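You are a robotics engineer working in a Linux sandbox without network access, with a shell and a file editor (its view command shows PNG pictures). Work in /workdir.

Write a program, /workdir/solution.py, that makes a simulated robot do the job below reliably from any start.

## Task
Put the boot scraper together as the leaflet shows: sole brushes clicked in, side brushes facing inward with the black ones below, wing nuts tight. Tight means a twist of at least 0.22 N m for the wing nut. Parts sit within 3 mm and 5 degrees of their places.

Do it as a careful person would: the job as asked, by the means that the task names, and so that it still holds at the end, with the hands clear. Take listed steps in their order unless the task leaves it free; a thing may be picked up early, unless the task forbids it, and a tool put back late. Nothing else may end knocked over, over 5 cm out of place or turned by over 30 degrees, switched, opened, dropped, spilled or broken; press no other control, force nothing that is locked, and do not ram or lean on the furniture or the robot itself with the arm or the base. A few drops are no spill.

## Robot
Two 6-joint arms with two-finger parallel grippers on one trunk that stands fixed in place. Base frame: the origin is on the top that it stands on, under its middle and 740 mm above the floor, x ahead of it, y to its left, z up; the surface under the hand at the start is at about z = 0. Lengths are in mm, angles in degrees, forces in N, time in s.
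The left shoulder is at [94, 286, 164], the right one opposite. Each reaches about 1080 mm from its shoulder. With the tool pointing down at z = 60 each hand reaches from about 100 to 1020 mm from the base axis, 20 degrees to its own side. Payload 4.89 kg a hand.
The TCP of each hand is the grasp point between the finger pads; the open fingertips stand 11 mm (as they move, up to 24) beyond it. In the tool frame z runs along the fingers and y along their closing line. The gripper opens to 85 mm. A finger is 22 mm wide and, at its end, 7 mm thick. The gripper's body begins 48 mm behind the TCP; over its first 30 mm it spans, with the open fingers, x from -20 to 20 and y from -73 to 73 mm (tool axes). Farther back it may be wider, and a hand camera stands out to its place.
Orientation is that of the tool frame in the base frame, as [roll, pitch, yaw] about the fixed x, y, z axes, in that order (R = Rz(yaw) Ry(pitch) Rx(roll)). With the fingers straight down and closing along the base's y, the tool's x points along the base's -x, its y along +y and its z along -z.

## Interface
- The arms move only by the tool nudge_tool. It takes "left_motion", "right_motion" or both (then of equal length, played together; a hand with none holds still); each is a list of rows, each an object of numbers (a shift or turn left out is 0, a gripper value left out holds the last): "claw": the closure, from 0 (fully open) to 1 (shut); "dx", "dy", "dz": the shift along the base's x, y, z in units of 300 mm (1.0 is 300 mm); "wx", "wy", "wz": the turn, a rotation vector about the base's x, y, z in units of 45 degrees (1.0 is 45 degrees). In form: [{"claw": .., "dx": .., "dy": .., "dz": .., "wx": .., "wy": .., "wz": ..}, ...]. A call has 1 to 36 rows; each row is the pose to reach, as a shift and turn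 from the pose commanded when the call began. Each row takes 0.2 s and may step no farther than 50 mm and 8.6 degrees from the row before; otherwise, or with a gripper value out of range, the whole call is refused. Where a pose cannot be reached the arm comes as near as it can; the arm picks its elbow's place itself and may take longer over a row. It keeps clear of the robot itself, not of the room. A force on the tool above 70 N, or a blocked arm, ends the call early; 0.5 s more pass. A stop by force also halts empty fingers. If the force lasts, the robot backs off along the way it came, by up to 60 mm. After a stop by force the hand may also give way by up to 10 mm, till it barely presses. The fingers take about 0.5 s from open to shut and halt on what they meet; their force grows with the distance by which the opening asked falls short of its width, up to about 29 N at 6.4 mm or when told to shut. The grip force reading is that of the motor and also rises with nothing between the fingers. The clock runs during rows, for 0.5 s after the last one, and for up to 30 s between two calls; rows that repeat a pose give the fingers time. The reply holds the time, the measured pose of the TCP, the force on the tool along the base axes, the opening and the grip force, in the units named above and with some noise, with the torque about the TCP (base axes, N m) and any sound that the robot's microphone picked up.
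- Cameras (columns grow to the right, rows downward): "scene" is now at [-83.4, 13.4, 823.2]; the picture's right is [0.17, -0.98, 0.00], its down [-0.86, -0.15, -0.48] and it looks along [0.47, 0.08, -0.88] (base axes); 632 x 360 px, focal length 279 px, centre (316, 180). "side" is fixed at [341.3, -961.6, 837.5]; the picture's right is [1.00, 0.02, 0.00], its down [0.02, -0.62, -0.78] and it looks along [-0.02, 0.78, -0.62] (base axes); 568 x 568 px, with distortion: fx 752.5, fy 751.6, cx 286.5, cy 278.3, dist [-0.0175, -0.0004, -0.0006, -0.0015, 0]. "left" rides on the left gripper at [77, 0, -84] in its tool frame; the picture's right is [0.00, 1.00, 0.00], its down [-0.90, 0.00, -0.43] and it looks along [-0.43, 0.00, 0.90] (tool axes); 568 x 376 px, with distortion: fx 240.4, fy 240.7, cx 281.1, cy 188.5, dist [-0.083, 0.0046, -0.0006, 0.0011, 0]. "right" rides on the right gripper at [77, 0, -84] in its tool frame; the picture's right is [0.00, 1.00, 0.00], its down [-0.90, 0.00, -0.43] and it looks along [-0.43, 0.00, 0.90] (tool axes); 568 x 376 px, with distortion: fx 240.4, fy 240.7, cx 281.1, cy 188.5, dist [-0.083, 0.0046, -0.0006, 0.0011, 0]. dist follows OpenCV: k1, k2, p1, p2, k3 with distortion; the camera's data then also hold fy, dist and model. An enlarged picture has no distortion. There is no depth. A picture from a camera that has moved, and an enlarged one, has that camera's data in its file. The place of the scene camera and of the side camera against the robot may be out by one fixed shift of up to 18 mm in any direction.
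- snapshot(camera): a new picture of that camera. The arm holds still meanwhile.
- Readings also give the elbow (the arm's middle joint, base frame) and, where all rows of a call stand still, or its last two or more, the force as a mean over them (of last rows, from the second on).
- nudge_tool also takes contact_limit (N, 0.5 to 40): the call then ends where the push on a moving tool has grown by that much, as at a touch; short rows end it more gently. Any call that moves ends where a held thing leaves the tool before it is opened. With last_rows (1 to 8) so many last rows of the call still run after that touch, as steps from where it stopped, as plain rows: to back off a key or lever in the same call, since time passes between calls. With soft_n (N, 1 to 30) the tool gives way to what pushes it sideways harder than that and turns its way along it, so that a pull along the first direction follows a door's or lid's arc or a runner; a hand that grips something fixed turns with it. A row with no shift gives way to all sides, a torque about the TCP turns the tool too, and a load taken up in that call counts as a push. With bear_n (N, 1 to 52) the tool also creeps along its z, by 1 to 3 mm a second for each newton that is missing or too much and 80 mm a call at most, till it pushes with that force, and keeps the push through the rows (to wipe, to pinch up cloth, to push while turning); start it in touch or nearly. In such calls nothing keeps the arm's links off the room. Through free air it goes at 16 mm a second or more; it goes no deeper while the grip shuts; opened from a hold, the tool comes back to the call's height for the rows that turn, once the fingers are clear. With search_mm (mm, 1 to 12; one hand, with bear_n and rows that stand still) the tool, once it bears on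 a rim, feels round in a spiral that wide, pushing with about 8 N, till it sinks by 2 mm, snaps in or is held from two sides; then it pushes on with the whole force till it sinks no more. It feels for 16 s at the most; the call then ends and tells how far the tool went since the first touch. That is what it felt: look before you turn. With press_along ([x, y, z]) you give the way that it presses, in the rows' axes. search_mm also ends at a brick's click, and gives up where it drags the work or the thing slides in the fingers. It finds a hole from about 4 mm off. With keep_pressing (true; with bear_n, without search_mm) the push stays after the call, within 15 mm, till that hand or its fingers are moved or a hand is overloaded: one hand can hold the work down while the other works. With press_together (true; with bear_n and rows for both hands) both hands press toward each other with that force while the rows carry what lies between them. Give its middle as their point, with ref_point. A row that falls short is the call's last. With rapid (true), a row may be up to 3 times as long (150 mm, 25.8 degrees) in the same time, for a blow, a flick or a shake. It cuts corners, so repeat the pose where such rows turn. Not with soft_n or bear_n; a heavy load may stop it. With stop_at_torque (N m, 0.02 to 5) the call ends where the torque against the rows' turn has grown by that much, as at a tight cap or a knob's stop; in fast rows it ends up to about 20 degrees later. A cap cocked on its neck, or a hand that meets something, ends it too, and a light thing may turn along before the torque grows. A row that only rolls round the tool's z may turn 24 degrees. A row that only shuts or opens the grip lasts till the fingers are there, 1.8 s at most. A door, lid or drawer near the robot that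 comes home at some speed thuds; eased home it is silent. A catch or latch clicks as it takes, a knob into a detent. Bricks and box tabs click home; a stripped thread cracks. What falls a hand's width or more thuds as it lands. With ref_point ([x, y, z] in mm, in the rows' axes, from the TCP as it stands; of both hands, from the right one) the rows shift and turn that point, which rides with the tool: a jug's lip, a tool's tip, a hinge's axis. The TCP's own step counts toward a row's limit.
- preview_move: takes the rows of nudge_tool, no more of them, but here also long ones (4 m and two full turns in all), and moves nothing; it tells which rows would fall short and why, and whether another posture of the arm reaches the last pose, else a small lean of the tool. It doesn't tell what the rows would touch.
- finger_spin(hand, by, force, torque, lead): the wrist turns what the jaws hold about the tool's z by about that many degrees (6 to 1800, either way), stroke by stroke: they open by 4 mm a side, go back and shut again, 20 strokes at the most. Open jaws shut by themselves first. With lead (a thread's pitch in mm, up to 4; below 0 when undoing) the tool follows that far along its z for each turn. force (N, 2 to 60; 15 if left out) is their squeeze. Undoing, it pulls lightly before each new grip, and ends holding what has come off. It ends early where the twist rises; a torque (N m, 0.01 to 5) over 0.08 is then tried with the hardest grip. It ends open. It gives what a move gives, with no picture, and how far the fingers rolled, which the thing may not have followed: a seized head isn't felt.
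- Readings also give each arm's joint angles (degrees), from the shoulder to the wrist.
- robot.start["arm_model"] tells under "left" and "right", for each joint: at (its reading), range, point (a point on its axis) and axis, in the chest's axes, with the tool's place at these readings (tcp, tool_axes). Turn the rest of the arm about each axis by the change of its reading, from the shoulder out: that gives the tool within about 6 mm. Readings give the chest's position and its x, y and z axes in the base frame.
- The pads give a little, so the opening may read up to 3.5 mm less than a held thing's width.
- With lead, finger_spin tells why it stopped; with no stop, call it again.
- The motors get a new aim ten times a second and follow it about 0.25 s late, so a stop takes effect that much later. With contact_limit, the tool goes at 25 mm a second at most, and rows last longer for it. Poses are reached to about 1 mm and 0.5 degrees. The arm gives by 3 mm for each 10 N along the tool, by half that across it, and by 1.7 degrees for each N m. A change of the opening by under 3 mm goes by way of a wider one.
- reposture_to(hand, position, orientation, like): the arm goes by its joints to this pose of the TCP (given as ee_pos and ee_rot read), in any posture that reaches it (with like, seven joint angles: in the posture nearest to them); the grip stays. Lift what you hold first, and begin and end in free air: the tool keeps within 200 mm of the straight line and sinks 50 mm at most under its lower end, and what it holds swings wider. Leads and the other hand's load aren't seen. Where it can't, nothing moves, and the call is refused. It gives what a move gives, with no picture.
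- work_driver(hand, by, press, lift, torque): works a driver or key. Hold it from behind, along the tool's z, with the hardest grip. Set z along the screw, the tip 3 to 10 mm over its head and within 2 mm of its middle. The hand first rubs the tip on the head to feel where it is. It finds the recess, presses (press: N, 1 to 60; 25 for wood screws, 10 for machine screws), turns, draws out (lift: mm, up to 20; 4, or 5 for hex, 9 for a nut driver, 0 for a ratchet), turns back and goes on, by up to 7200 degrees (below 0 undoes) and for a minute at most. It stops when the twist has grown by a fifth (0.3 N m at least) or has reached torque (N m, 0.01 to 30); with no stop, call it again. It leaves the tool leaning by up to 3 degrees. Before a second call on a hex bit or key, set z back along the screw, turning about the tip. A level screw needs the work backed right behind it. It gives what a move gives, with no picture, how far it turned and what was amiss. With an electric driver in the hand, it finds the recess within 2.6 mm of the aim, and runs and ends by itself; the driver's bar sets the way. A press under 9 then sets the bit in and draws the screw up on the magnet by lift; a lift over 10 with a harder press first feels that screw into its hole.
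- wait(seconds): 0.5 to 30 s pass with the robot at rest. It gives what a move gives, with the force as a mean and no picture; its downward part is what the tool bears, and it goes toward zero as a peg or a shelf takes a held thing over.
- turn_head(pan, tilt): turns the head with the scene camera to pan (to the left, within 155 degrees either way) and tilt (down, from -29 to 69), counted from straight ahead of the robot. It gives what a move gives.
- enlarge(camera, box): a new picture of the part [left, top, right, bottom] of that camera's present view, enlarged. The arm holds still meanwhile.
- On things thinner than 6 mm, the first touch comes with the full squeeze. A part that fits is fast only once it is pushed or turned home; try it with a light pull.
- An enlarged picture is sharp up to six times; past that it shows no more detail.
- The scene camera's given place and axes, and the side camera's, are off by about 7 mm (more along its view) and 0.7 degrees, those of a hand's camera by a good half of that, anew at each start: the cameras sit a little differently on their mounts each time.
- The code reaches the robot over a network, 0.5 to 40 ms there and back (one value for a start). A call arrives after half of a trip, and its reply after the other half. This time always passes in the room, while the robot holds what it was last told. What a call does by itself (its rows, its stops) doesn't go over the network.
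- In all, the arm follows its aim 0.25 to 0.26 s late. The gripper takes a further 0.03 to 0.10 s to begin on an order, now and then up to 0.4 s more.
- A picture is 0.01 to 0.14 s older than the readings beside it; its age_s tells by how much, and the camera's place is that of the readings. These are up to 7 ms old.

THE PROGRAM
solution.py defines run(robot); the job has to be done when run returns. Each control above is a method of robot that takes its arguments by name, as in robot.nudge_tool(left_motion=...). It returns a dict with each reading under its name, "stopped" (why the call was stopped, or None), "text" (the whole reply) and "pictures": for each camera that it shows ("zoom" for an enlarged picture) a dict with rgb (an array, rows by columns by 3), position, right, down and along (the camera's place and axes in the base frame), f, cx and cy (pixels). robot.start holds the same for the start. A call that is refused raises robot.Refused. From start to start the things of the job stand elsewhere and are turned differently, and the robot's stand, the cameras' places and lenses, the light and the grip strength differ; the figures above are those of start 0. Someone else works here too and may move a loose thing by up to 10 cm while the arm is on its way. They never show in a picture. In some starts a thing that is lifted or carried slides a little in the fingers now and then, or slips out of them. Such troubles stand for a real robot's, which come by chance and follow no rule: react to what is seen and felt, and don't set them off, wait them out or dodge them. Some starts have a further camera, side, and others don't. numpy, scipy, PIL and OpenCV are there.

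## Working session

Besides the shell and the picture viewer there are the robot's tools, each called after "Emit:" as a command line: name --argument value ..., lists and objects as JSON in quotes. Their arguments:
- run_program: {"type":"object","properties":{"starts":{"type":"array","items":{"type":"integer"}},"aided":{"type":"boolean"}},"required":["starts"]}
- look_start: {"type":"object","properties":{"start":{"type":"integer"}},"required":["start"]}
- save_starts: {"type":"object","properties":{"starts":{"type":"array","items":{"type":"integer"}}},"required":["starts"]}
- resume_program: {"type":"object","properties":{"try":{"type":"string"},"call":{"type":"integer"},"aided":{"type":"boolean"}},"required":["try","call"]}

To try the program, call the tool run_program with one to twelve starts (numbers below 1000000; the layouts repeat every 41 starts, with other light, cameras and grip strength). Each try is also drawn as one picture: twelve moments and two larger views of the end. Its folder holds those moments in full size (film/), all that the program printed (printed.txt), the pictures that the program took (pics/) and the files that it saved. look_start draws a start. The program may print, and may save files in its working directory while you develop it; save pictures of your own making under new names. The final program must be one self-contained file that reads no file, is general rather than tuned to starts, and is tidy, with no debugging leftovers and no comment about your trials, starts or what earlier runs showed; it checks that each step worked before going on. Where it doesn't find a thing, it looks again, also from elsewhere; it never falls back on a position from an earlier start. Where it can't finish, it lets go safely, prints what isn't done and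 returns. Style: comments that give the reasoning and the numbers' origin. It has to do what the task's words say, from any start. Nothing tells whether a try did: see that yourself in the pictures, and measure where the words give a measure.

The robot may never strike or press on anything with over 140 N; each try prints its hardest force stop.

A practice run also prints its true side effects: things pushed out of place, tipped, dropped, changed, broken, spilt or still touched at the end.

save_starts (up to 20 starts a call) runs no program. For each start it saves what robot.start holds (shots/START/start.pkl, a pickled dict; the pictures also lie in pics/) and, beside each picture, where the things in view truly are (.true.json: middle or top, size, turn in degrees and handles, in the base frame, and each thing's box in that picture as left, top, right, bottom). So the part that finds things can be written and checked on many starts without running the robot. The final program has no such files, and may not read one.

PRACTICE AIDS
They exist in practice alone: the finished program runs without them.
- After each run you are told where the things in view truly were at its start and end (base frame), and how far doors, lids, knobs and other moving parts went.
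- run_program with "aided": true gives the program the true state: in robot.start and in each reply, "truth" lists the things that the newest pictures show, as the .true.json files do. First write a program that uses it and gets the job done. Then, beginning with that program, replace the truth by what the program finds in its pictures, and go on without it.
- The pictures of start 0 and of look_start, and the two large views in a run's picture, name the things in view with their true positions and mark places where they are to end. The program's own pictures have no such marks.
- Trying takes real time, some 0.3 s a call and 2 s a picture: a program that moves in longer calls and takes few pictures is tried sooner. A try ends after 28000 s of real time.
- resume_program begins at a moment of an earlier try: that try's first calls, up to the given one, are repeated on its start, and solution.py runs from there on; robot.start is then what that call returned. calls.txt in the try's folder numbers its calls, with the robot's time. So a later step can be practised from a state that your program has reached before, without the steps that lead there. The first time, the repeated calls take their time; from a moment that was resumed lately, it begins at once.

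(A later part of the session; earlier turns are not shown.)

```bash
cd /workdir; cat src/p5_things.py src/p6_find.py
```

```text
# ---------------------------------------------------------------- the kit

@dataclass(frozen=True)
class Kind:
    """Sizes as measured on the parts; the fingers always close across the width."""
    name: str
    length: float
    width: float
    height: float
    opening: float  # of the fingers on their way down
    tips: float  # height of the fingertips over the part's underside in the grip
    tipped_from: "Kind" = None

    @property
    def standing(self):
        return self.tipped_from or self


# The tips keep above the fences (6 high), the bar's slots (20) and the sole brushes beside
# the black side brushes (8); sleeves and nuts are held low, where they stay upright best.
SOLE = Kind("sole brush", 130, 36, 36, 52, 5.0)
BAR = Kind("scraper bar", 130, 12, 42, 30, 17.5)
SLEEVE = Kind("sleeve", 18, 18, 28, 36, 4.0)
BLACK = Kind("black side brush", 156, 53, 26, 66, 11.0)
YELLOW = Kind("yellow side brush", 156, 53, 26, 66, 11.0)
NUT = Kind("wing nut", 39, 17, 21, 34, 3.0)
KIT = {SOLE: 2, BAR: 1, SLEEVE: 4, BLACK: 2, YELLOW: 2, NUT: 4}
# A part that has fallen may lie tipped over about its length, with its top to the left.
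LYING = {kind: Kind(kind.name, kind.length, kind.height, kind.width, kind.height + 16, kind.tips, kind)
         for kind in (SOLE, SLEEVE, NUT)}

# In the frame of the base: x along its long side, y away from the end with the bar's slots.
PLATE_SIZE, PLATE_TOP, STUD_TOP = (244, 200), 13.0, 100.4
STUDS = np.array([[-95, -35], [-95, 65], [95, -35], [95, 65]], float)


@dataclass
class Thing:
    """A part or the base. yaw runs along its length; a side brush's bristles point left of it."""
    kind: Kind
    xy: np.ndarray
    yaw: float
    z: float = 0.0  # of its underside
    score: float = 0.0
    astray: bool = False  # it may lie tipped over, or on the scraper

    def points(self, local):
        """Points given in the thing's own frame, in the robot's."""
        return np.r_[self.xy, self.z] + np.asarray(local, float) @ about_z(self.yaw).T

    def corners(self, spare=0.0):
        return np.maximum(box_corners(self.box(), spare), [-np.inf, -np.inf, self.z])

    def spine(self):
        """Points along its middle, such that balls of its half width round them make up its shape."""
        count = int(np.ceil(self.kind.length / self.kind.width))
        half = max(self.kind.length - self.kind.width, 0) / 2
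        return self.points([[x, 0, self.kind.height / 2] for x in np.linspace(-half, half, count)])

    def box(self, width=None):
        return box(self.xy, self.yaw, self.kind.length, width or self.kind.width, self.z + self.kind.height)


BASE = Kind("base", *PLATE_SIZE, PLATE_TOP, 0, 0)


def stud_tops(base):
    return base.points(np.c_[STUDS, np.full(4, STUD_TOP)])


@dataclass(frozen=True)
class Place:
    """Where a part belongs, in the frame of the base."""
    kind: Kind
    xy: tuple
    z: float
    yaws: tuple

    def on(self, base, yaw=None):
        yaw = self.yaws[0] if yaw is None else yaw
        return Thing(self.kind, base.points([*self.xy, 0])[:2], base.yaw + yaw, base.z + self.z)


ANY_YAW = tuple(range(0, 360, 15))
# The leaflet's steps. Each layer on the studs starts at the top of the one below.
STEPS = [[Place(SOLE, (x, 21), 13, (90, 270)) for x in (-31, 31)],
         [Place(BAR, (0, -81), 13, (0, 180))],
         [Place(SLEEVE, tuple(stud), 13, ANY_YAW) for stud in STUDS],
         [Place(BLACK, (side * 81.5, 15), 41, (side * 90,)) for side in (-1, 1)],
         [Place(YELLOW, (side * 81.5, 15), 67, (side * 90,)) for side in (-1, 1)],
         [Place(NUT, tuple(stud), 93, ANY_YAW) for stud in STUDS]]


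class Room:
    """All that the arms have to keep clear of, as boxes."""

    def __init__(self):
        self.corner = None  # of the table; walls rise right behind its far and its left edge
        self.fixtures = []
        self.clutter = []
        self.base = None
        self.filled = []  # the places that hold their part
        self.loose = []
        self.foreign = np.zeros((0, 2))  # places that other things covered from the start
        self.heard = ""  # since the sole brushes were last known to be clicked in
        self.searches = 0
        self.let_downs = []  # things that were not what or where they seemed

    def missing(self, kind):
        return KIT[kind] - sum(place.kind is kind for place in self.filled)

    def exchange(self, part, *others):
        self.loose = [other for other in self.loose if other is not part] + list(others)

    def empty_places(self):
        return [place for place in itertools.chain(*STEPS) if place not in self.filled]

    def furniture(self):
        far, left = self.corner + 10
        walls = [box((far + 500, 0), 0, 1000, 5000, 5000), box((0, left + 500), 0, 5000, 1000, 5000)]
        # The head's pole leans back from a foot under the robot's middle.
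        mast = [box((0, 0), 0, 110, 110, 135), box((-70, 0), 180, 240, 44, 950, wedge=True)]
        return walls + mast + self.fixtures

    def scraper(self, studs=STUDS):
        if self.base is None:
            return []
        shapes = [((0, 0), *PLATE_SIZE, PLATE_TOP), ((0, -81), 144, 24, 33),  # plate, slots, fences
                  ((-31, 21), 44, 138, 19), ((31, 21), 44, 138, 19)]
        shapes += [(stud, 9, 9, STUD_TOP) for stud in studs]
        boxes = [box(self.base.points([*xy, 0]), self.base.yaw, *size) for xy, *size in shapes]
        for place in self.filled:  # a nut may point any way
            boxes.append(place.on(self.base).box(NUT.length if place.kind is NUT else None))
        return boxes

    def trust(self, part):
        """The score of a part that is seen, less at a place that has fooled the eye or may do so."""
        doubts = near(part.xy, [other.xy for other in self.let_downs], 12) + (near(part.xy, self.foreign, 6) > 0)
        return replace(part, score=part.score * 0.7 ** doubts)

    def boxes(self, without=None):
        return self.furniture() + self.scraper() + self.clutter + [
            part.box() for part in self.loose if part is not without]


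# ---------------------------------------------------------------- finding things by their colours

def ramp(value, low, high):
    return np.clip((value - low) / (high - low), 0, 1)


def surfaces(plan):
    """How much each cell looks like each material, 0 to 1.

    Red and blue tint against the table's, as measured: wood 0.16, -0.18; yellow bristles and brass
    0.17, -0.7; steel -0.05, 0.16; paper -0.04, 0.12; the base -0.26, 0.05; red bristles 0.2 to
    0.7, -0.2. Bristles that are black or red are also darker than any shadow.
    """
    bare = plan.tint[plan.seen & (norm(plan.tint[..., :2]) < 0.08) & (plan.tint[..., 2] > -1.2)]
    here = np.median(bare, 0) if len(bare) > 0.1 * plan.seen.size else 0  # the light differs from place to place
    red, blue, light = np.moveaxis((plan.tint - here) * ~plan.glare[..., None], -1, 0)
    dark, golden, green = ramp(light, -0.8, -1.15), ramp(blue, -0.3, -0.45), ramp(red, -0.12, -0.19)
    table = ramp(np.hypot(red, blue), 0.09, 0.045) * ramp(light, -1.6, -1.2)
    return {"table": table,
            "green": green * ramp(blue, 0.2, 0.14),
            "ground": np.maximum(table, green),
            "gap": 0.4 + 0.6 * np.maximum(table, green),  # may hold a neighbour's side, seen at a slant
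            "grey": ramp(blue - red, 0.05, 0.14) * (1 - green) * ramp(light, -1.3, -1.0),
            "wood": ramp(red, 0.06, 0.11) * ramp(red, 0.32, 0.26) * (1 - golden) * ramp(light, -1.4, -1.0),
            "golden": golden * ramp(red, 0.42, 0.3),
            "black": dark * ramp(red, 0.15, 0.06) * (1 - green),
            "red": dark * ramp(red, 0.06, 0.16) * ramp(blue, -0.6, -0.4),
            "filled": 1 - table}


def grid(xs, ys):
    return np.array(list(itertools.product(xs, ys)), float)


def spread(half, count):
    return np.linspace(-half, half, count)


def ring(radius, count=12):
    return radius * heading(np.arange(count) * 360 / count)


def frame(half_length, half_width, count):
    return np.r_[grid(spread(half_length, count), (-half_width, half_width)),
                 grid((-half_length, half_length), spread(half_width * 0.6, count))]


def both_sides(*points):
    return np.r_[points, np.multiply(points, (-1, 1))]


def side_brush_pattern(bristles):
    return 24, 360, [(bristles, grid(spread(68, 9), (4, 13, 22))), ("wood", grid(spread(74, 8), (-23, -13, -4))),
                     ("gap", np.r_[grid((-85, 85), (-20, -6, 10)), grid(spread(60, 4), (-34, 34))])]


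# For each kind: the height at which it is looked for, the turn after which it looks the same, and
# the places in its own frame that have to show a certain material.
PATTERNS = {
    BASE: (13, 180, [("green", frame(115, 94, 7)), ("filled", grid(spread(90, 4), spread(70, 4))),
                     ("table", frame(129, 107, 7))]),
    BLACK: side_brush_pattern("black"),
    YELLOW: side_brush_pattern("golden"),
    SOLE: (28, 180, [("red", grid(spread(57, 9), (-12, 0, 12))), ("gap", frame(74, 26, 4))]),
    BAR: (42, 180, [("grey", grid(spread(62, 14), (0,))), ("ground", grid(spread(55, 5), (-13,))),
                    ("ground", grid(spread(55, 5), (13,))), ("ground", grid((-72, 72, -80, 80), (0,)))]),
    NUT: (13, 180, [("golden", ring(5.5, 8)), ("golden", grid((-16, -12, 12, 16), (0,))),
                    ("ground", np.r_[grid((-16, 16), (-10, 10)), grid((0,), (-15, 15)), grid((-28, 28), (0,))])]),
    SLEEVE: (28, 0, [("grey", ring(6.5)), ("ground", ring(14))]),
    LYING[SOLE]: (30, 360, [("red", grid(spread(55, 9), (3, 9, 15))), ("wood", grid(spread(60, 8), (-15, -10, -5))),
                            ("gap", frame(74, 26, 4))]),
    LYING[SLEEVE]: (12, 180, [("grey", grid((-3.5, 0, 3.5), spread(12, 7))), ("filled", grid((-7, 7), spread(11, 3))),
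                              ("ground", grid((-13, 13), spread(11, 3))), ("ground", grid((-4, 4), (-18, 18)))]),
    LYING[NUT]: (7, 360, [("golden", grid((-5, 0, 5), (-9, -4))), ("golden", both_sides((11, -1), (14, 3), (17, 5), (15, 7))),
                          ("ground", both_sides((3, 8), (14, -9), (19, -4), (24, 5), (15, 14), (4, -17)))]),
}
# A match is the product of a pattern's shares. Below these, other things can match as well as parts.
SURE_MATCH = {BASE: 0.55, BLACK: 0.5, YELLOW: 0.5, SOLE: 0.65, BAR: 0.8, NUT: 0.68, SLEEVE: 0.88,
              LYING[SOLE]: 0.6, LYING[SLEEVE]: 0.85, LYING[NUT]: 0.65}
LEAST_MATCH = 0.3


def find(kind, pictures, centre, reach, taken, z=0.0, astray=False):
    """Things of a kind with their middle within reach of a point, to a few mm, the best first.

    Places inside the boxes of taken are left out. A thing astray may have anything else round it,
    and all pictures that see a place have a say in how it looks.
    """
    height, period, pattern = PATTERNS[kind]
    cell = float(np.clip(kind.standing.width / 12, 1.5, 4))
    half = reach + 0.8 * kind.length + 20
    plans = [Plan(some, centre - half, centre + half, z + height, cell) for some in (zip(pictures) if astray else [pictures])]
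    plan, views, votes = plans[0], sum(plan.seen for plan in plans), [(surfaces(plan), plan.seen) for plan in plans]
    looks = {name: (sum(look[name] * seen for look, seen in votes) / np.maximum(views, 1) + 0.3 * (views == 0)).astype(np.float32)
             for name in votes[0][0]}
    own = looks[pattern[0][0]]
    if astray:
        looks["ground"], looks["gap"] = 1 - own, 1 - 0.6 * own

    def match(places, yaws):
        """The score at each place for each yaw."""
        scores = 1.0
        for name, points in pattern:
            at = (places[:, None, None] + points @ about_z(yaws)[:, :2, :2].swapaxes(1, 2) - plan.low) / cell
            shares = cv2.remap(looks[name], at.reshape(len(places), -1, 2).astype(np.float32),
                               None, cv2.INTER_LINEAR)
            scores = scores * shares.reshape(at.shape[:-1]).mean(-1)
        return scores

    size = int(min(kind.width, 100) / cell) | 1
    likely = (cv2.blur(own * (views > 0), (size, size)) > 0.12) & (norm(plan.xy - centre) < reach)
    if kind.standing in (SLEEVE, BAR):  # steel parts stand in the open, unlike the like-coloured paper
        likely &= cv2.blur(looks["ground"], (3 * size, 3 * size)) > 0.45
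    if kind is BAR:
        likely &= looks["grey"] > 0.6
    spacing = 1 if kind is SLEEVE else 2
    places = plan.xy[::spacing, ::spacing][likely[::spacing, ::spacing]]
    places = places[box_distance(on_table(places) + height * UP / 4, taken) > 0]
    yaw_step = 300 * spacing * cell / 2.5 / max(kind.length, kind.width)
    yaws = np.arange(0, period or 1, yaw_step)
    if not len(places):
        return []
    scores = np.concatenate([match(chunk, yaws) for chunk in np.array_split(places, len(places) // 500 + 1)])
    found = []
    while scores.max() > LEAST_MATCH / 2 and len(found) < 8:
        place, yaw = np.unravel_index(scores.argmax(), scores.shape)
        near = places[place] + grid(spread(4 * cell, 13), spread(4 * cell, 13))
        turns = yaws[yaw] + spread(yaw_step, 9) * bool(period)
        fine = match(near, turns)
        weights = np.maximum(fine - 0.93 * fine.max(), 0)  # the middle of a flat top
        thing = Thing(kind, weights.sum(1) @ near / weights.sum(), weights.sum(0) @ turns / weights.sum(),
                      z, float(fine.max()), astray)
        scores[box_distance(on_table(places), [thing.box()]) < kind.width / 2] = 0
        scores[place] = 0
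        found.append(thing)
    return sorted((thing for thing in found if thing.score > LEAST_MATCH), key=lambda thing: -thing.score)


def find_astray(room, kind, pictures, centre, reach, levels=(0,)):
    """Parts of a kind that may stand or lie, the best first. Views from several sides agree on their level."""
    pictures = [copy.copy(picture) for picture in pictures]
    others = [part for part in room.loose if part.score > SURE_MATCH[part.kind] and not part.astray]
    alike = [part.box() for part in others if part.kind is kind] + [
        place.on(room.base).box(kind.length if kind is NUT else None) for place in room.filled if place.kind is kind]
    for picture in pictures:
        for shape in room.scraper() + [part.box() for part in others]:
            picture.hide(box_corners(shape, 1), shape[6] - 8)
        for shape in alike:
            picture.hide(box_corners(shape, 3))
    found = [room.trust(part) for variant in {kind, LYING.get(kind, kind)} for z in levels
             for part in find(variant, pictures, centre, reach, room.furniture(), z, astray=True)]
    best = sort_out(found, lambda kind: 3)
    for part in best:  # the middle of the levels that fit about as well
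        same = [other for other in found if other.kind is part.kind and norm(other.xy - part.xy) < kind.width / 2]
        weights = np.maximum([other.score - 0.9 * part.score for other in same], 0)
        middle = np.average([np.r_[other.xy, other.z] for other in same], 0, weights)
        part.xy, part.z = middle[:2], middle[2] * (middle[2] > 5)
    return best


def easels(plan):
    """Wedges for the leaflets, which lean back on easels that reach to the table's far edge."""
    far = plan.xy[..., 0].max()
    paper = (plan.tint[..., 1] - plan.tint[..., 0] > 0.085) & (plan.xy[..., 0] > far - 260)
    paper[:, -1] = paper[0] = True  # closes the printed figures that the plan's border cuts
    wedges = []
    for patch in plan.patches(ndimage.binary_fill_holes(paper), 60, 10000):
        rows = np.unique(patch[:, 1])
        fronts = np.array([patch[patch[:, 1] == y, 0].min() for y in rows])
        at_front = fronts < np.percentile(fronts, 20) + 25  # farther back, the sheet hides more than it covers
        rows, fronts = rows[at_front], fronts[at_front]
        slope = theilslopes(fronts, rows)[0] if np.ptp(rows) > 300 else 0.0
        yaw = -np.degrees(np.arctan(slope))
        # The sheet is 420 wide and rises 265 over 193; the plan may end before its right side does.
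        right, left = min(rows.min(), rows.max() - 420), rows.max()
        front = np.array([np.median(fronts - slope * rows) + slope * (left + right) / 2, (left + right) / 2])
        wedges.append(box(front + (193 / 2 - plan.cell) * heading(yaw), yaw, 193, left - right + 6, 265, wedge=True))
        wedges.append(box(front + 220 * heading(yaw), yaw, 60, left - right + 6, 265))
    return wedges


def clutter(plan, known):
    """Boxes round the other strongly coloured things, taken to be as high as the highest part."""
    other = (norm(plan.tint[..., :2]) > 0.2) | (plan.tint[..., 2] < -1.5)
    patches = [patch for patch in plan.patches(other, 5, 100)
               if np.median(box_distance(on_table(patch), known)) > 12 and patch[:, 0].min() < plan.xy[..., 0].max() - 180]
    shapes = [cv2.minAreaRect(patch.astype(np.float32)) for patch in patches]
    return [box(middle, yaw, size[0] + 4, size[1] + 4, 42) for middle, size, yaw in shapes]


def sort_out(candidates, wanted):
    """The likeliest things that don't overlap, the big ones first, as many as are wanted of a kind."""
    kept = []
    for thing in sorted(candidates, key=lambda thing: -thing.score - thing.kind.standing.width / 100):
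        kind = thing.kind.standing
        free = all(box_distance(on_table(thing.xy), [other.box()]) > kind.width / 3 for other in kept)
        if free and sum(other.kind.standing is kind for other in kept) < wanted(kind):
            kept.append(thing)
    return kept
```

```bash
cd /workdir; cat src/p7_fit.py src/p8_grip.py
```

```text
# ---------------------------------------------------------------- measuring things by their edges

def line_edge(start, end, z, count, weight=1.0, foot=None):
    """Rows of x, y, z, z of the foot, outward normal and weight; the outside is on the right.

    An edge with a foot is an outline: seen from its outside, it lies at the foot of the upright face.
    """
    along = np.subtract(end, start)
    normal = np.array([along[1], -along[0]]) / norm(along)
    rest = [z, z if foot is None else foot, *normal, weight / count]
    return np.c_[np.linspace(start, end, count), np.tile(rest, (count, 1))]


def round_edge(centre, radius, z, weight=1.0, foot=None, angles=np.arange(0, 360, 10)):
    rest = np.ones((len(angles), 1))
    return np.c_[centre + radius * heading(angles), z * rest, (z if foot is None else foot) * rest,
                 heading(angles), weight / len(angles) * rest]


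def both_ends(edges):
    """The edges, and the same turned by half a turn."""
    return np.r_[edges, edges * [-1, -1, 1, 1, -1, -1, 1]]


@dataclass(frozen=True, eq=False)
class Outline:
    """Edges of a thing. inside tells which way the tints change on entering it, if that is known."""
    edges: np.ndarray
    inside: tuple = None
    blur: float = 0.25


HUB_ANGLES = np.r_[25:156:10]
SIDE_BRUSH_OUTLINE = Outline(np.r_[round_edge((-50, -13.5), 5, 26), round_edge((50, -13.5), 5, 26),
                                   line_edge((-70, -0.5), (70, -0.5), 26, 30, 0.5)], blur=0.5)
OUTLINES = {
    BLACK: SIDE_BRUSH_OUTLINE,
    YELLOW: SIDE_BRUSH_OUTLINE,
    SOLE: Outline(both_ends(np.r_[line_edge((65, -15), (65, 15), 16, 25, foot=0),
                                  line_edge((-55, -18), (62, -18), 16, 40, foot=0)]), (1, -0.7, 0), 0.5),
    BAR: Outline(both_ends(np.r_[line_edge((65, -2), (65, 2), 42, 9, 0.5),
                                 line_edge((-60, -2.8), (60, -2.8), 42, 40)]), (-1, 1, 0), 0.4),
    SLEEVE: Outline(np.r_[round_edge((0, 0), 8.9, 28), round_edge((0, 0), 4.6, 28, 0.6)]),
    NUT: Outline(both_ends(np.r_[round_edge((0, 0), 8.4, 10.5, foot=0, angles=HUB_ANGLES),
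                                 line_edge((11, -2), (17, -2), 17, 6, 0.15, foot=10),
                                 line_edge((17, 2), (11, 2), 17, 6, 0.15, foot=10)]), (0.1, -0.35, 0)),
}
TURN_REACH = {BLACK: 3, YELLOW: 3, SOLE: 3, BAR: 3, SLEEVE: 0, NUT: 8}  # by how much find can be out
LEAST_FIT = {BLACK: 0.5, YELLOW: 0.5, SOLE: 0.25, BAR: 0.3, SLEEVE: 0.45, NUT: 0.3}  # 60 % of a usual fit
# A stud's top is a plain disc: an edge round it, and none inside.
STUD_OUTLINE = Outline(np.r_[round_edge((0, 0), 3, 0), round_edge((0, 0), 1.9, 0, -0.5),
                             round_edge((0, 0), 0.9, 0, -0.3)], blur=0.15)


def measure(picture, thing, outline, reach, turn=0.0):
    """The thing moved to where its edges fit the picture best, with the fit as its score (0 to 1).

    reach is how far to search, along and across the thing, and turn by how many degrees.
    """
    pixel = picture.pixel_size(thing.points(outline.edges[:, :3]).mean(0))
    reach = np.broadcast_to(np.asarray(reach, float), 2)
    radius = norm(outline.edges[:, :2]).max()
    step = max(1.5 * outline.blur, pixel, reach.max() / 20)
    spans, score = np.r_[reach, np.radians(turn) * radius], 0.0
    while step > 0.015:
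        if step >= outline.blur / 3 or not score:
            blur = max(max(outline.blur, 0.7 * step) / pixel, 0.9)
            tint = tints(cv2.GaussianBlur(picture.rgb.astype(np.float32), (0, 0), blur) + 8)
            tint = tint * [2, 2, 1] if outline.inside is None else tint @ np.array(outline.inside)[:, None]
            # Scaled so that a clean step of the tints by 1 gives 1, whatever the blur.
            slopes = [2.5 * blur * slope.astype(np.float32) for slope in np.gradient(tint, axis=(1, 0))]
        local, foot = outline.edges[:, :3].copy(), outline.edges[:, 3]
        normals, weights = on_table(outline.edges[:, 4:6]) @ about_z(thing.yaw).T, outline.edges[:, 6]
        facing = ((picture.place - thing.points(local)) * normals).sum(1) > 0
        local[facing, 2] = foot[facing]
        points = thing.points(local)
        pixels = picture.project(points)
        across = (picture.project(points + np.cross(UP, normals)) - pixels) @ [[0, -1], [1, 0]]
        across *= np.sign((across * (picture.project(points + normals) - pixels)).sum(1))[:, None] / norm(across)[:, None]
        # How the pixels move for a mm along, a mm across, and a turn by a mm at the radius.
        motions = [on_table(heading(thing.yaw)), on_table(heading(thing.yaw + 90)),
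                   np.cross(UP, points - on_table(thing.xy)) / radius]
        moves = np.stack([(picture.project(points + m) - picture.project(points - m)) / 2 for m in motions])
        trials = np.array(list(itertools.product(*[step * np.arange(-n, n + 1) for n in np.ceil(spans / step)])))
        scores = []
        for chunk in np.array_split(trials, len(trials) // 4000 + 1):
            at = (pixels + np.tensordot(chunk, moves, 1)).astype(np.float32)
            change = sum(cv2.remap(slope, at, None, cv2.INTER_LINEAR).reshape(*at.shape[:2], -1)
                         * across[:, axis, None].astype(np.float32) for axis, slope in enumerate(slopes))
            change = norm(change) if outline.inside is None else np.maximum(-change[..., 0], 0)
            scores.append(change / (change + 0.1) @ (weights * picture.shows(points)))
        scores = np.concatenate(scores)
        best, score = trials[scores.argmax()], scores.max() / max(weights[weights > 0].sum(), 1e-9) + 1e-9
        thing = replace(thing, xy=thing.points([*best[:2], 0])[:2], yaw=thing.yaw + np.degrees(best[2] / radius))
        spans, step = np.minimum(spans, step), step / 3
    return replace(thing, score=float(score))



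@dataclass
class Sighting:
    """Where the top of a stud shows in a picture."""
    picture: Picture
    index: int
    pixel: np.ndarray
    weight: float = 1.0

    def miss(self, base):
        top = stud_tops(base)[self.index]
        return (self.picture.project(top) - self.pixel) * self.picture.pixel_size(top) * self.weight


def sight_stud(picture, base, index, reach):
    top = stud_tops(base)[index]
    stud = measure(picture, Thing(BASE, top[:2], 0, top[2]), STUD_OUTLINE, reach)
    whole = picture.shows(stud.points(on_table(ring(4.5)))).all()
    # Tops fit with 0.4 and more, other things with 0.32 at most.
    return [Sighting(picture, index, picture.project(stud.points([0, 0, 0])))] if whole and stud.score > 0.35 else []


def fit_base(base, sightings, cameras=()):
    """The base where the sightings put it. Cameras that are named have their mounts fitted too."""
    def moved(change):
        for i, camera in enumerate(cameras):
            camera.mount = change[4 + 6 * i:10 + 6 * i]
        return replace(base, xy=base.xy + change[:2], yaw=base.yaw + change[2], z=base.z + change[3])

    # What to expect: a mount is out by 4 mm and half a degree, a sighting by 0.15 mm.
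    leeway = np.r_[50, 50, 10, 1 if cameras else 0.01, np.tile([4, 4, 4, 0.5, 0.5, 0.5], len(cameras))]

    def misses(change):
        trial = moved(change)
        return np.concatenate([sighting.miss(trial) for sighting in sightings] + [0.15 * change / leeway])

    change = np.zeros(len(leeway))
    for loss, scale in (("soft_l1", 1.0), ("cauchy", 0.3)):
        change = least_squares(misses, change, loss=loss, f_scale=scale, x_scale=leeway).x
    return moved(change)

# ---------------------------------------------------------------- choosing grips

GRIP_GAP = 2.0  # least gap beside the fingers and the arm on the slow way down
LOOK_RISE = 70.0  # over its grip, where the fingers clear the highest part, the hand looks at a part


@dataclass
class Grip:
    hand: Hand
    kind: Kind
    local: np.ndarray  # the hand's pose in the part's own frame
    opening: float
    width: float  # of the part between the pads
    level: np.ndarray  # local once the part has lined up with the pads
    cost: float = 0.0
    askew: bool = False  # the part may not be the way up that it is taken to be
    righted: "Grip" = None  # the same grip once the hand has turned a lying part up

    def pose(self, thing):
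        """The hand's pose when the part is where the thing is."""
        tilt = about_z(thing.yaw)[:2, :2] @ self.local[3:5]
        return self.hand.arm.unwound(np.r_[thing.points(self.local[:3]), tilt, self.local[5] + thing.yaw])

    def part(self, pose):
        """Where the part is when the hand has that pose."""
        yaw = pose[5] - self.local[5]
        foot = pose[:3] - about_z(yaw) @ self.local[:3]
        return Thing(self.kind, foot[:2], yaw, foot[2])

    def shift(self, along):
        """Takes note that the part sits so much farther along the pads."""
        self.local = self.local - np.r_[along * heading(self.local[5]), 0, 0, 0, 0]

    def load(self):
        """The part as spheres in the tool frame."""
        spine = Thing(self.kind, np.zeros(2), 0).spine()
        return np.c_[(spine - self.local[:3]) @ tool_axes(self.local),
                     np.full(len(spine), max(self.kind.width, self.kind.height) / 2)]


# How a lying part is turned up about its length. A point of the pads (beside their middle, back from
# their tips) holds a point of the part, given by its y and z before and after. The hand has a yaw, and
# a tilt before and after that keeps its camera and its fingers' corners just clear of the table.
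# A sole's weight is in its wood, so 48 degrees let it fall onto that. A nut lies 90 to 122 degrees
# from upright, is taken by the tips of its wings, and comes to stand from 24 degrees.
RIGHTING = {SOLE: ((0, 0), (0, 22), (14, 28), [(0, 0, 48), (180, 0, 48)]),
            SLEEVE: ((6.5, 6), (5, 9), (0, 19), [(270, -40, 50), (90, -50, 40)]),
            NUT: ((9, 3), (5, 4), (4, 18.5), [(270, -43, 55), (90, -55, 43)])}


def righting_grips(hand, kind):
    (beside, back), before, after, turns = RIGHTING[kind.standing]
    width = kind.width if kind.standing is SOLE else kind.length
    pad = [0, beside, back - fingertip(width)]
    for yaw, *tilts in turns:
        first, last = (np.r_[np.r_[0, point] - rotation([tilt, 0, 0]) @ pad, tilt, 0, yaw]
                       for point, tilt in zip((before, after), tilts))
        righted = Grip(hand, kind.standing, last, width + 8, width, last, askew=True)
        yield Grip(hand, kind, first, width + 16, width, first, -100, righted=righted)


def grips(hand, kind, upright):
    """Ways to hold a part. To be fitted it is held upright at its middle, else any way will do.

    For a lying part, the ways that turn it up count as upright.
    """
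    if kind.tipped_from:
        yield from righting_grips(hand, kind)
    leans, heights = (0, -12, 12, -24, 24, -36, 36, 48), (kind.tips, kind.height - 9)
    if upright:
        ways = [(yaw, 0, 0, 0, kind.tips) for yaw in (ANY_YAW if kind is SLEEVE else (0, 180)) if not kind.tipped_from]
    elif kind.length > 100:
        shifts = (0, -15, 15, -30, 30, 10 - kind.length / 2, kind.length / 2 - 10)
        ways = itertools.product((0, 180), shifts, leans, (0, -8, 8, -15, 15, -23, 23, -30, 30), heights)
    else:
        ways = itertools.product(ANY_YAW, (0,), leans, (0,), heights)
    for yaw, shift, lean, roll, height in ways:
        # Unless it is round, the part turns till two of its sides lie against the pads.
        squared = yaw if kind is SLEEVE else 90 * round(yaw / 90)
        width = kind.length if squared % 180 == 90 else kind.width
        # The fingers' lowest corner stays clear of the table, and the higher finger must get a hold.
        leaning, rolling, turning = np.abs(np.sin(np.radians([lean, roll, yaw - squared])))
        span = width * np.sqrt(1 - rolling ** 2) + kind.height * rolling + kind.length * turning / 2
        tips = max(height, 2.5 + 11 * leaning + (span / 2 + 4) * rolling)
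        if tips + width / 2 * rolling > kind.height - 6 or (roll and abs(lean) > 12):
            continue
        local, level = make_pose((0, 0), 0, yaw, lean, roll), make_pose((0, 0), 0, squared, lean)
        for pose in local, level:
            pose[:3] = [shift, 0, tips + 8] - (fingertip(width) - 8) * tool_axes(pose)[:, 2]
        cost = abs(lean) + abs(shift) + 2 * abs(roll) + abs(yaw - squared) + 45 * (kind is NUT and width > kind.width)
        askew = bool(roll or abs(yaw - squared) > 15 or abs(shift) > 30 or height > kind.tips)
        for spare in (kind.opening - kind.width, 7):
            yield Grip(hand, kind, local, min(round(span) + spare, 85), width, level,
                       cost + 60 * (height > kind.tips) + kind.opening - kind.width - spare, askew)


def way_down_gap(hand, poses, opening, boxes, load=NOTHING):
    """Least gap round the arm and round the fingers on the way straight down to each pose."""
    poses = np.atleast_2d(poses)
    gaps = box_distance(from_tool(poses, finger_points(opening).reshape(-1, 3)), boxes).min(1)
    for share in (0, 0.25, 0.5, 1):
        left = gaps >= GRIP_GAP
        if left.any():
            on_the_way = poses[left] + np.outer(TRAVEL_Z - poses[left, 2], lift(share))
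            gaps[left] = np.minimum(gaps[left], hand.room_left(on_the_way, load, boxes, fingers=False))
    return gaps


def tightness(gap):
    return 5 * max(12 - gap, 0)


def clear_grips(hand, part, upright):
    """The grips with which the hand gets at a part where it lies and sees it, the best first."""
    boxes, clear = hand.room.boxes(without=part), []
    options = list(grips(hand, part.kind, upright))
    for opening in {grip.opening for grip in options}:
        group = [grip for grip in options if grip.opening == opening]
        poses = np.array([grip.pose(part) for grip in group])
        sights = np.linspace(from_tool(poses, CAMERA_AT[None])[:, 0] + LOOK_RISE * UP, part.points(UP), 12)
        in_view = part.astray | (box_distance(sights, hand.room.furniture()).min(0) > 5)
        clear += [replace(grip, cost=grip.cost + tightness(gap))
                  for grip, gap in zip(group, way_down_gap(hand, poses, opening, boxes) * in_view) if gap >= GRIP_GAP]
    return sorted(clear, key=lambda grip: grip.cost)


def shoves(hands, part):
    """Ways to push a part to where a grip gets at it: hand, first and last pose, and the part there."""
    kind, boxes = part.kind, hands[0].room.boxes(without=part)
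    walls = [shape for shape in boxes if shape[6] > part.z + 8]
    shapes = np.array([make_pose((0, 0), 0, yaw, lean, roll) for yaw, lean, roll in
                       itertools.product(range(0, 360, 30), (0, -20, 20, 40), (0, -20, 20))])
    fingers = from_tool(shapes, finger_points(0).reshape(-1, 3))
    shapes[:, 2] = part.z + min(kind.height / 3, 5) - fingers[..., 2].min(1)
    low = fingers[..., 2] < fingers[..., 2].min(1, keepdims=True) + kind.height  # where they can meet the part
    for distance, angle in itertools.product((30, 60, 100), range(0, 360, 90 if kind.length > 100 else 45)):
        way = heading(part.yaw + angle)
        track = [replace(part, xy=part.xy + share * distance * way) for share in np.linspace(0, 1, 6)]
        gaps = box_distance([on_table(there.spine()[:, :2]) for there in track], walls).min(1)
        if gaps.min() < min(gaps[0], kind.width / 2) - 2:
            continue
        behind = (part.corners()[:, :2] @ way).min() - part.xy @ way - (fingers[..., :2] @ way).max(1, where=low, initial=-99)
        touching = shapes + np.pad(part.xy + np.outer(behind, way), ((0, 0), (0, 4)))
        options = []
        for hand in hands:
            poses = [hand.arm.unwound(touching + np.r_[length * way, 0, 0, 0, 0]) for length in (-6, distance / 2, distance)]
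            gaps = np.min([way_down_gap(hand, some, 0, boxes) for some in poses], 0)
            options += [(tightness(gap) + norm(start[3:5]), hand, start, end)
                        for gap, start, end in zip(gaps, poses[0], poses[-1]) if gap >= GRIP_GAP]
        if options and any(clear_grips(hand, track[-1], upright=False) for hand in hands):
            yield *min(options, key=lambda option: option[0])[1:], track[-1]


def fitting_gaps(hand, place, base):
    """For each yaw of the hand over the base, the gap that the arm keeps as it fits a part."""
    upright = next(grips(hand, place.kind, upright=True))
    poses = [upright.pose(place.on(base, yaw)) for yaw in ANY_YAW]
    gaps = way_down_gap(hand, poses, place.kind.opening, hand.room.furniture())
    if place.kind is NUT:  # from there, each stroke goes half a turn clockwise
        gaps = np.min([np.roll(gaps, shift) for shift in range(len(ANY_YAW) // 2 + 1)], 0)
    return dict(zip(ANY_YAW, gaps))


def out_of_reach(hands, base, gap):
    """Whether the base has an empty place at which neither hand can work with that gap."""
    for place in hands[0].room.empty_places():
        yaws = [(yaw + flip) % 360 for yaw in place.yaws for flip in (0, 180)]
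        if not any(max(map(fitting_gaps(hand, place, base).get, yaws)) >= gap for hand in hands):
            return True
    return False


def best_fitting(hands, parts, places):
    """The grip, part, place and yaw with which a part is best taken straight to a place, or None."""
    base, ways = hands[0].room.base, []
    for hand in hands:
        picks = [(grip, part) for part in parts for grip in clear_grips(hand, part, upright=True)]
        for place in places if picks else ():
            gaps = fitting_gaps(hand, place, base)
            for (grip, part), yaw in itertools.product(picks, place.yaws):
                gap = gaps[(yaw + grip.local[5]) % 360]
                if gap >= GRIP_GAP:
                    turn = abs(wrap(base.yaw + yaw - part.yaw))
                    cost = grip.cost + tightness(gap) - min(gap, 60) / 6 + 6 * hand.parked + turn / 60
                    ways.append((cost, grip, part, place, yaw))
    return min(ways, key=lambda way: way[0])[1:] if ways else None


def free_spots(room, kind):
    """Where a part could be put down in the kit's half of the table, roomy spots near the base first."""
    far, left = room.corner
    spots = [Thing(kind, xy, yaw) for xy in grid(np.arange(120, far - 90, 25), np.arange(left - 880, left - 90, 25))
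             for yaw in ((0, 45, 90, 135) if kind.length > 100 else (0,))]
    gaps = box_distance([spot.spine() for spot in spots], room.boxes()).min(1) - kind.width / 2
    costs = norm([spot.xy - room.base.xy for spot in spots]) - 6 * np.minimum(gaps, 45)
    return [spots[i] for i in np.argsort(costs) if gaps[i] > 22]


def best_spot(grip, places):
    """A free spot where the grip can put its part down so that it can go on to one of the places."""
    room, hands = grip.hand.room, (grip.hand, grip.hand.other)
    spots = free_spots(room, grip.kind)
    places = None if grip.kind.tipped_from else places
    turns = (0, 180) if grip.kind.length > 100 else range(0, 360, 45)
    for some in np.array_split(spots, len(spots) // 40 + 1):
        some = [replace(spot, yaw=spot.yaw + turn) for spot in some for turn in turns]
        gaps = way_down_gap(grip.hand, [grip.pose(spot) for spot in some], grip.opening, room.boxes(),
                            grip.load()) if some else ()
        for spot in itertools.islice((spot for spot, gap in zip(some, gaps) if gap > 12), 0, None, 3):
            way = best_fitting(hands, [spot], places) if places else None
            if (way and way[0].cost < 15) or (not places and any(clear_grips(hand, spot, True) for hand in hands)):
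                return spot
    return None
```

```bash
cd /workdir; cat src/p90_look.py src/p92_job.py
```

```text
# ---------------------------------------------------------------- looking round

# Points to look down at, as x and the distance from the table's left edge; together they cover
# all of the table that the arms sweep over. Each look takes in a circle of this radius.
STATIONS = [(520, 170), (520, 430), (225, 430), (225, 170), (225, 690), (520, 690), (520, 950), (225, 950)]
LOOK_RADIUS = 235.0


def look_down(hands, xy):
    """A wide and an enlarged picture of the table round a point, or none if no hand gets there."""
    target = np.r_[xy, 20.0]
    left_first = xy[1] > hands[0].room.corner[1] - 560
    for hand in hands if left_first else hands[::-1]:
        found = hand.viewpoint(target, 400, 300)
        if found is not None and hand.route(hand.aim, found[0]):
            hand.travel(found[0])
            return [hand.snapshot(), hand.zoom(target + on_table(ring(190, 18)))]
    return []


def looks(hands, points):
    """Looks down at one point after the other, and yields each point with its pictures."""
    for xy in points:
        pictures = look_down(hands, xy)
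        if pictures:
            yield xy, pictures


def stations(room, shift=(0, 0)):
    return [np.add((x, room.corner[1] - beside), shift) for x, beside in STATIONS]


def map_table(room, views):
    """Takes the table's corner and the easels from the views, and returns the table's plan."""
    pictures = [picture for _, pair in views for picture in pair]
    room.corner = table_corner(pictures)
    plan = Plan(pictures, (90, room.corner[1] - 1250), room.corner - 8, 0, 3.0)
    room.fixtures = easels(plan)
    return plan


def find_base(room, views, reach=LOOK_RADIUS):
    """The base as the first view shows it that surely does, else as the best one does, or None."""
    found = []
    for xy, pictures in views:
        found += find(BASE, pictures, xy, reach, room.furniture())
        if any(base.score > SURE_MATCH[BASE] for base in found):
            break
    if not found:
        return None
    base = max(found, key=lambda base: base.score)
    before = room.base or base
    return replace(base, yaw=before.yaw + wrap(base.yaw - before.yaw, 180))


def glance_at_base(hand):
    base = hand.room.base
    return find_base(hand.room, [(base.xy, [hand.snapshot()])], 130) or base


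def note_parts(room, xy, pictures, lost=None):
    """Brings the list of loose parts up to date with a view. One of the kind lost may lie anyhow."""
    seen = [room.trust(part) for kind in KIT
            for part in find(kind, pictures, xy, LOOK_RADIUS, room.furniture() + room.scraper())]
    if lost is not None:
        known = [part.xy for part in room.loose if part.score > SURE_MATCH[part.kind] and not part.astray]
        seen = [replace(part, astray=part.kind is lost and not near(part.xy, known, 14)) for part in seen]
        seen += [replace(part, score=0.9 * part.score) for part in find_astray(room, lost, pictures[:1], xy, LOOK_RADIUS)]
    for part in room.loose:  # one that ought to show and does not gives way to the next that is found
        if norm(part.xy - xy) < 150 and pictures[0].shows(part.corners()).all():
            part.score *= 1 if near(part.xy, [other.xy for other in seen], 12) else 0.6
    room.loose = sort_out(seen + room.loose, room.missing)
    sure = [part.xy for part in room.loose if part.score > SURE_MATCH[part.kind] and not part.astray]
    room.clutter = [shape for shape in room.clutter if not sure or box_distance(on_table(np.array(sure)), [shape]).min() > 0]


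def stud_views(hand):
    """Takes the hand to four poses of unlike yaw, lean and height over the base."""
    base = hand.room.base
    for yaw, lean, z in ((-100, 0, 200), (-30, 25, 200), (30, -10, 260), (100, 13, 190)):
        # So far from the base's middle the hand has the studs' tops in the middle of its view.
        aside = CAMERA_AT[0] - (z - CAMERA_AT[2] - STUD_TOP) * np.tan(np.radians(SIGHT - lean))
        changes = np.array(list(itertools.product((0, -20, 20), (0, 50, 100), (0, 60), range(0, 360, 60))))
        poses = hand.arm.unwound([make_pose(base.xy + aside * heading(yaw + turn) + shift * heading(way),
                                            z + higher, yaw + turn, lean) for turn, shift, higher, way in changes])
        best = hand.first_clear(poses, np.abs(changes[:, :3]).sum(1))
        if best is not None and hand.route(hand.aim, poses[best]):
            hand.travel(poses[best])
            yield


def studs_in_view(hand, pose, base):
    """The indices of the studs whose tops are bare and show from a pose."""
    view = hand.view(pose)
    if hand.grip is not None:
        view.hide(hand.grip.part(pose).corners(3))
    for part in hand.room.loose:
        if part.z + part.kind.height > STUD_TOP - 10:
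            view.hide(part.corners(3))
    capped = [place.xy for place in hand.room.filled if place.kind is NUT]
    return [index for index, top in enumerate(stud_tops(base))
            if tuple(STUDS[index]) not in capped and view.shows(top + on_table(ring(6))).all()]


def sight_studs(hand, base, reach):
    return [sighting for index in studs_in_view(hand, hand.pose, base)
            for sighting in sight_stud(hand.zoom([stud_tops(base)[index]]), base, index, reach)]


def calibrate(hands):
    """Finds from the studs how the cameras sit and which way round the base lies. Tells if all fits."""
    room, ways = hands[0].room, {0: [], 180: []}
    for hand in hands[::-1]:
        hand.camera.mount = np.zeros(6)
        for _ in stud_views(hand):
            # The base as this very view shows it tells best where the studs are in the pictures.
            room.base = glance_at_base(hand)
            # The studs stand 15 mm off the plate's middle, so they show only for the right way round.
            for turn in ways:
                if len(ways[turn]) + 3 > len(ways[180 - turn]):
                    ways[turn] += sight_studs(hand, replace(room.base, yaw=room.base.yaw + turn), 12)
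    turn, sightings = max(ways.items(), key=lambda way: len(way[1]))
    if len(sightings) < 12:
        return False
    room.base = fit_base(replace(room.base, yaw=room.base.yaw + turn), sightings, [hand.camera for hand in hands])
    fitting = [sighting.picture.camera for sighting in sightings if norm(sighting.miss(room.base)) < 0.6]
    return len(fitting) > 0.8 * len(sightings) and all(fitting.count(hand.camera) >= 7 for hand in hands)


def survey(hands):
    room = hands[0].room
    first = [hand.picture_from(hand.robot.start["pictures"][hand.side]) for hand in hands]
    for picture in first:
        learn_table_tint(picture)
    room.corner = table_corner(first)
    for shift in ((0, 0), (40, -50), (-40, 50)):
        views = list(looks(hands, stations(room, shift)))
        map_table(room, views)
        room.base = find_base(room, views)
        if room.base and (calibrate(hands) or calibrate(hands)):
            break
    else:
        raise Trouble("the base and its studs were not found")
    plan = map_table(room, views)  # once more, now that the cameras are known
    for view in views:
        note_parts(room, *view)
    room.clutter = clutter(plan, room.boxes())
    covered = plan.xy[plan.seen & (surfaces(plan)["table"] < 0.2)]
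    room.foreign = covered[box_distance(on_table(covered), room.scraper() + [part.box() for part in room.loose]) > 25]


def look_round(hands, kind, xy, reach):
    """Parts of a kind near a point, however they lie, as they show from above and from three sides."""
    room, pictures = hands[0].room, []
    on_scraper = box_distance(on_table(xy), room.scraper()) < reach
    target = np.r_[xy, 40.0 if on_scraper else 15.0]
    for slant in [(0, 0), *ring(24, 3)]:
        views = [(*view, hand) for hand in hands if (view := hand.viewpoint(target, 210 + reach, slant=slant))]
        for pose, _, hand in sorted(views, key=lambda view: view[1] + 8 * view[2].parked):
            if hand.route(hand.aim, pose):
                hand.travel(pose)
                pictures.append(hand.zoom(target + on_table(ring(reach + kind.length / 2 + 25))))
                break
    found = find_astray(room, kind, pictures, xy, reach, range(0, 103 if on_scraper else 43, 6)) if pictures else []
    return [part for part in found if part.score > 0.55 * SURE_MATCH[part.kind]]


def search(hands, kind, around=None):
    """Looks until all loose parts of a kind are known: round a point, on the scraper, and then everywhere."""
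    room = hands[0].room

    def all_known():
        trusted = [part for part in room.loose if part.kind.standing is kind and part.score > 0.7 * SURE_MATCH[part.kind]]
        return len(trusted) >= room.missing(kind)

    for xy, reach in ((around, 120), (room.base.xy, 170)):
        if xy is not None:
            room.loose = sort_out(look_round(hands, kind, xy, reach) + room.loose, room.missing)
            if all_known():
                return
    room.searches += 1
    for view in looks(hands, stations(room, 50 * heading(110 * room.searches))):
        note_parts(room, *view, kind)
        if all_known():
            return


def look_closely(hands, part):
    """How a part that has gone astray lies. It is astray no more if it stands on the table."""
    seen = part
    for _ in range(3):
        before, found = seen, look_round(hands, part.kind.standing, seen.xy, 45)
        if not found:
            break
        seen = found[0]
        if norm(seen.xy - before.xy) < 30:
            return replace(seen, astray=bool(seen.z or seen.kind.tipped_from or seen.score < 0.9 * SURE_MATCH[seen.kind]))
    raise PartMissing(f"the {part.kind.name} is not where it seemed to be", part)


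def stud_lookout(hand, over, tried):
    """A pose near the one over the base from which the studs show, above all those under that one."""
    base = hand.room.base
    poses = over + np.pad(grid(spread(75, 7), spread(75, 7)), ((0, 0), (0, 4)))
    poses = [pose for pose in poses[hand.room_left(poses) >= min(MARGIN, hand.room_left(over)[0])]
             if all(stride(pose - other) > 30 for other in tried)]
    worth = np.where(norm(stud_tops(base)[:, :2] - over[:2]) < 60, 150, 30)
    return min(poses, key=lambda pose: stride(pose - over) - worth[studs_in_view(hand, pose, base)].sum(), default=over)


def base_by_studs(hand, guess, reach, point):
    """The base as its studs show it, within reach of a guess, or None. Studs near a point count most."""
    sightings = [replace(sighting, weight=100 / (60 + norm(stud_tops(guess)[sighting.index, :2] - point)))
                 for sighting in sight_studs(hand, guess, reach)]
    least = np.clip(len(studs_in_view(hand, hand.pose, guess)), 1, 2)  # two check each other
    for count in range(len(sightings), least - 1, -1):
        for some in itertools.combinations(sightings, count):
            base = fit_base(guess, some)
            if max(norm(sighting.miss(base)) for sighting in some) < 0.8:
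                return base
    return None


def locate_base(hand, over):
    """Measures the base anew from about a pose over it; it is loose, and pressing on it can shift it."""
    room, tried = hand.room, []
    for reach in (4, 8, 12):
        tried.append(stud_lookout(hand, over, tried))
        hand.travel(tried[-1])
        base = base_by_studs(hand, room.base, reach, over[:2]) or base_by_studs(hand, glance_at_base(hand), 12, over[:2])
        if base:
            room.base = base
            return
    raise BaseLost("the studs are not where they were")


def inspect(hand, part):
    """A part measured from close by. Its yaw stays near the old one if it looks the same both ways."""
    kind, room = part.kind, hand.room
    period, seen = PATTERNS[kind][1], part
    for _ in range(3):  # a part far off the picture's middle may reach beyond its border
        before, picture = seen, hand.zoom(seen.corners(24))
        found = find(kind, [picture], seen.xy, 14, room.furniture())
        if not found:
            break
        seen = replace(found[0], yaw=part.yaw + (wrap(found[0].yaw - part.yaw, period) if period else 0))
        if norm(seen.xy - before.xy) < 12:
            fitted = measure(picture, seen, OUTLINES[kind], (12, 4) if kind in (BLACK, YELLOW) else 4, TURN_REACH[kind])
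            if fitted.score < LEAST_FIT[kind]:
                break
            aslant = abs(hand.pose[3:5] @ heading(part.yaw)) > 4  # then a sole's bristles hide one of its edges
            return replace(seen if kind is SOLE and aslant else fitted, score=1.0)
    raise PartMissing(f"the {kind.name} is not where it was", part)

# ---------------------------------------------------------------- the job

MOST_TRIES = 25  # steps in a row that fit no part


def make_way(hands, parts, places=None):
    """Moves one of the parts to a better spot, or else something that lies in the way of that."""
    room, shapes = hands[0].room, [part.box() for part in parts]
    neighbours = [other for other in room.loose if all(other is not part for part in parts)
                  and box_distance(other.spine(), shapes).min() < 70]
    if set_aside(hands, parts, places) or any(shove(hands, part) for part in parts) or set_aside(hands, neighbours):
        return
    # What is only guessed to be in the way is left to the sense of touch next time.
    room.clutter = [shape for shape in room.clutter if box_distance([part.points(UP) for part in parts], [shape]).min() > 30]
    for hand in hands:
        hand.shunned = []
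    raise PartLost(f"no {parts[0].kind.name} can be got at", parts[0])


def rescue(hands, part):
    """Takes a part that has gone astray one step nearer to standing on the table, or to its place."""
    seen = look_closely(hands, part)
    hands[0].room.exchange(part, seen)
    if seen.astray and not press_home(hands, seen):
        make_way(hands, [seen])


def advance(hands, places):
    """Fits a part at one of the places, or does what has to be done before that."""
    room, kind = hands[0].room, places[0].kind
    parts = [part for part in room.loose if part.kind is kind]
    strays = [part for part in room.loose if part.astray]
    if strays:
        rescue(hands, max(strays, key=lambda part: part.score))
    elif "pop" in room.heard:
        reseat_soles(hands)
    elif out_of_reach(hands, room.base, GRIP_GAP if room.filled else 5):
        pull_base(hands)
    elif not parts:
        search(hands, kind)
    elif way := best_fitting(hands, parts, places):
        grip, part, place, yaw = way
        pick_up(grip, part)
        fit(grip.hand, place, yaw)
    else:
        make_way(hands, parts, places)


def free_hands(hands):
    """Gets both hands empty and into free air."""
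    for hand in hands:
        if hand.grip is not None:
            hand.grip = replace(hand.grip, askew=True)
            if hand.aim[2] < TRAVEL_Z - 10:
                hand.lift_out()
            put_down(hand)
        elif hand.aim[2] < TRAVEL_Z - 5:
            hand.let_go()
            hand.rise()


def recover(hands, trouble):
    """Frees the hands and looks for what has gone astray."""
    room = hands[0].room
    free_hands(hands)
    if isinstance(trouble, BaseLost):
        room.base = find_base(room, looks(hands, [room.base.xy] + stations(room))) or room.base
    if isinstance(trouble, PartLost):
        room.exchange(trouble.part)
        if isinstance(trouble, PartMissing):
            room.let_downs.append(trouble.part)
        search(hands, trouble.part.kind.standing, trouble.part.xy)


def assemble(hands):
    """Goes through the leaflet's steps. A sole brush that has been knocked out is put in again first."""
    room, trouble, tries = hands[0].room, None, 0
    while room.empty_places():
        empty = next(empty for step in STEPS if (empty := [place for place in step if place not in room.filled]))
        done, tries = len(room.filled), tries + 1
        if tries > MOST_TRIES:
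            raise Trouble(f"too many tries for the {empty[0].kind.name}")
        try:
            if trouble is not None:
                recover(hands, trouble)
            trouble = None
            advance(hands, empty)
        except Trouble as newest:
            print(f"{newest}; trying again")
            trouble = newest
        if len(room.filled) > done:
            tries = 0


def run(robot):
    room = Room()
    hands = left, right = Hand(robot, "left", room), Hand(robot, "right", room)
    left.other, right.other = right, left
    try:
        survey(hands)
        assemble(hands)
        print("The boot scraper is put together.")
    except Trouble as trouble:
        undone = [place.kind.name for place in room.empty_places()]
        print(f"Stopped: {trouble}. Not fitted: {', '.join(undone)}.")
    free_hands(hands)
    for hand in hands:
        hand.park()
```

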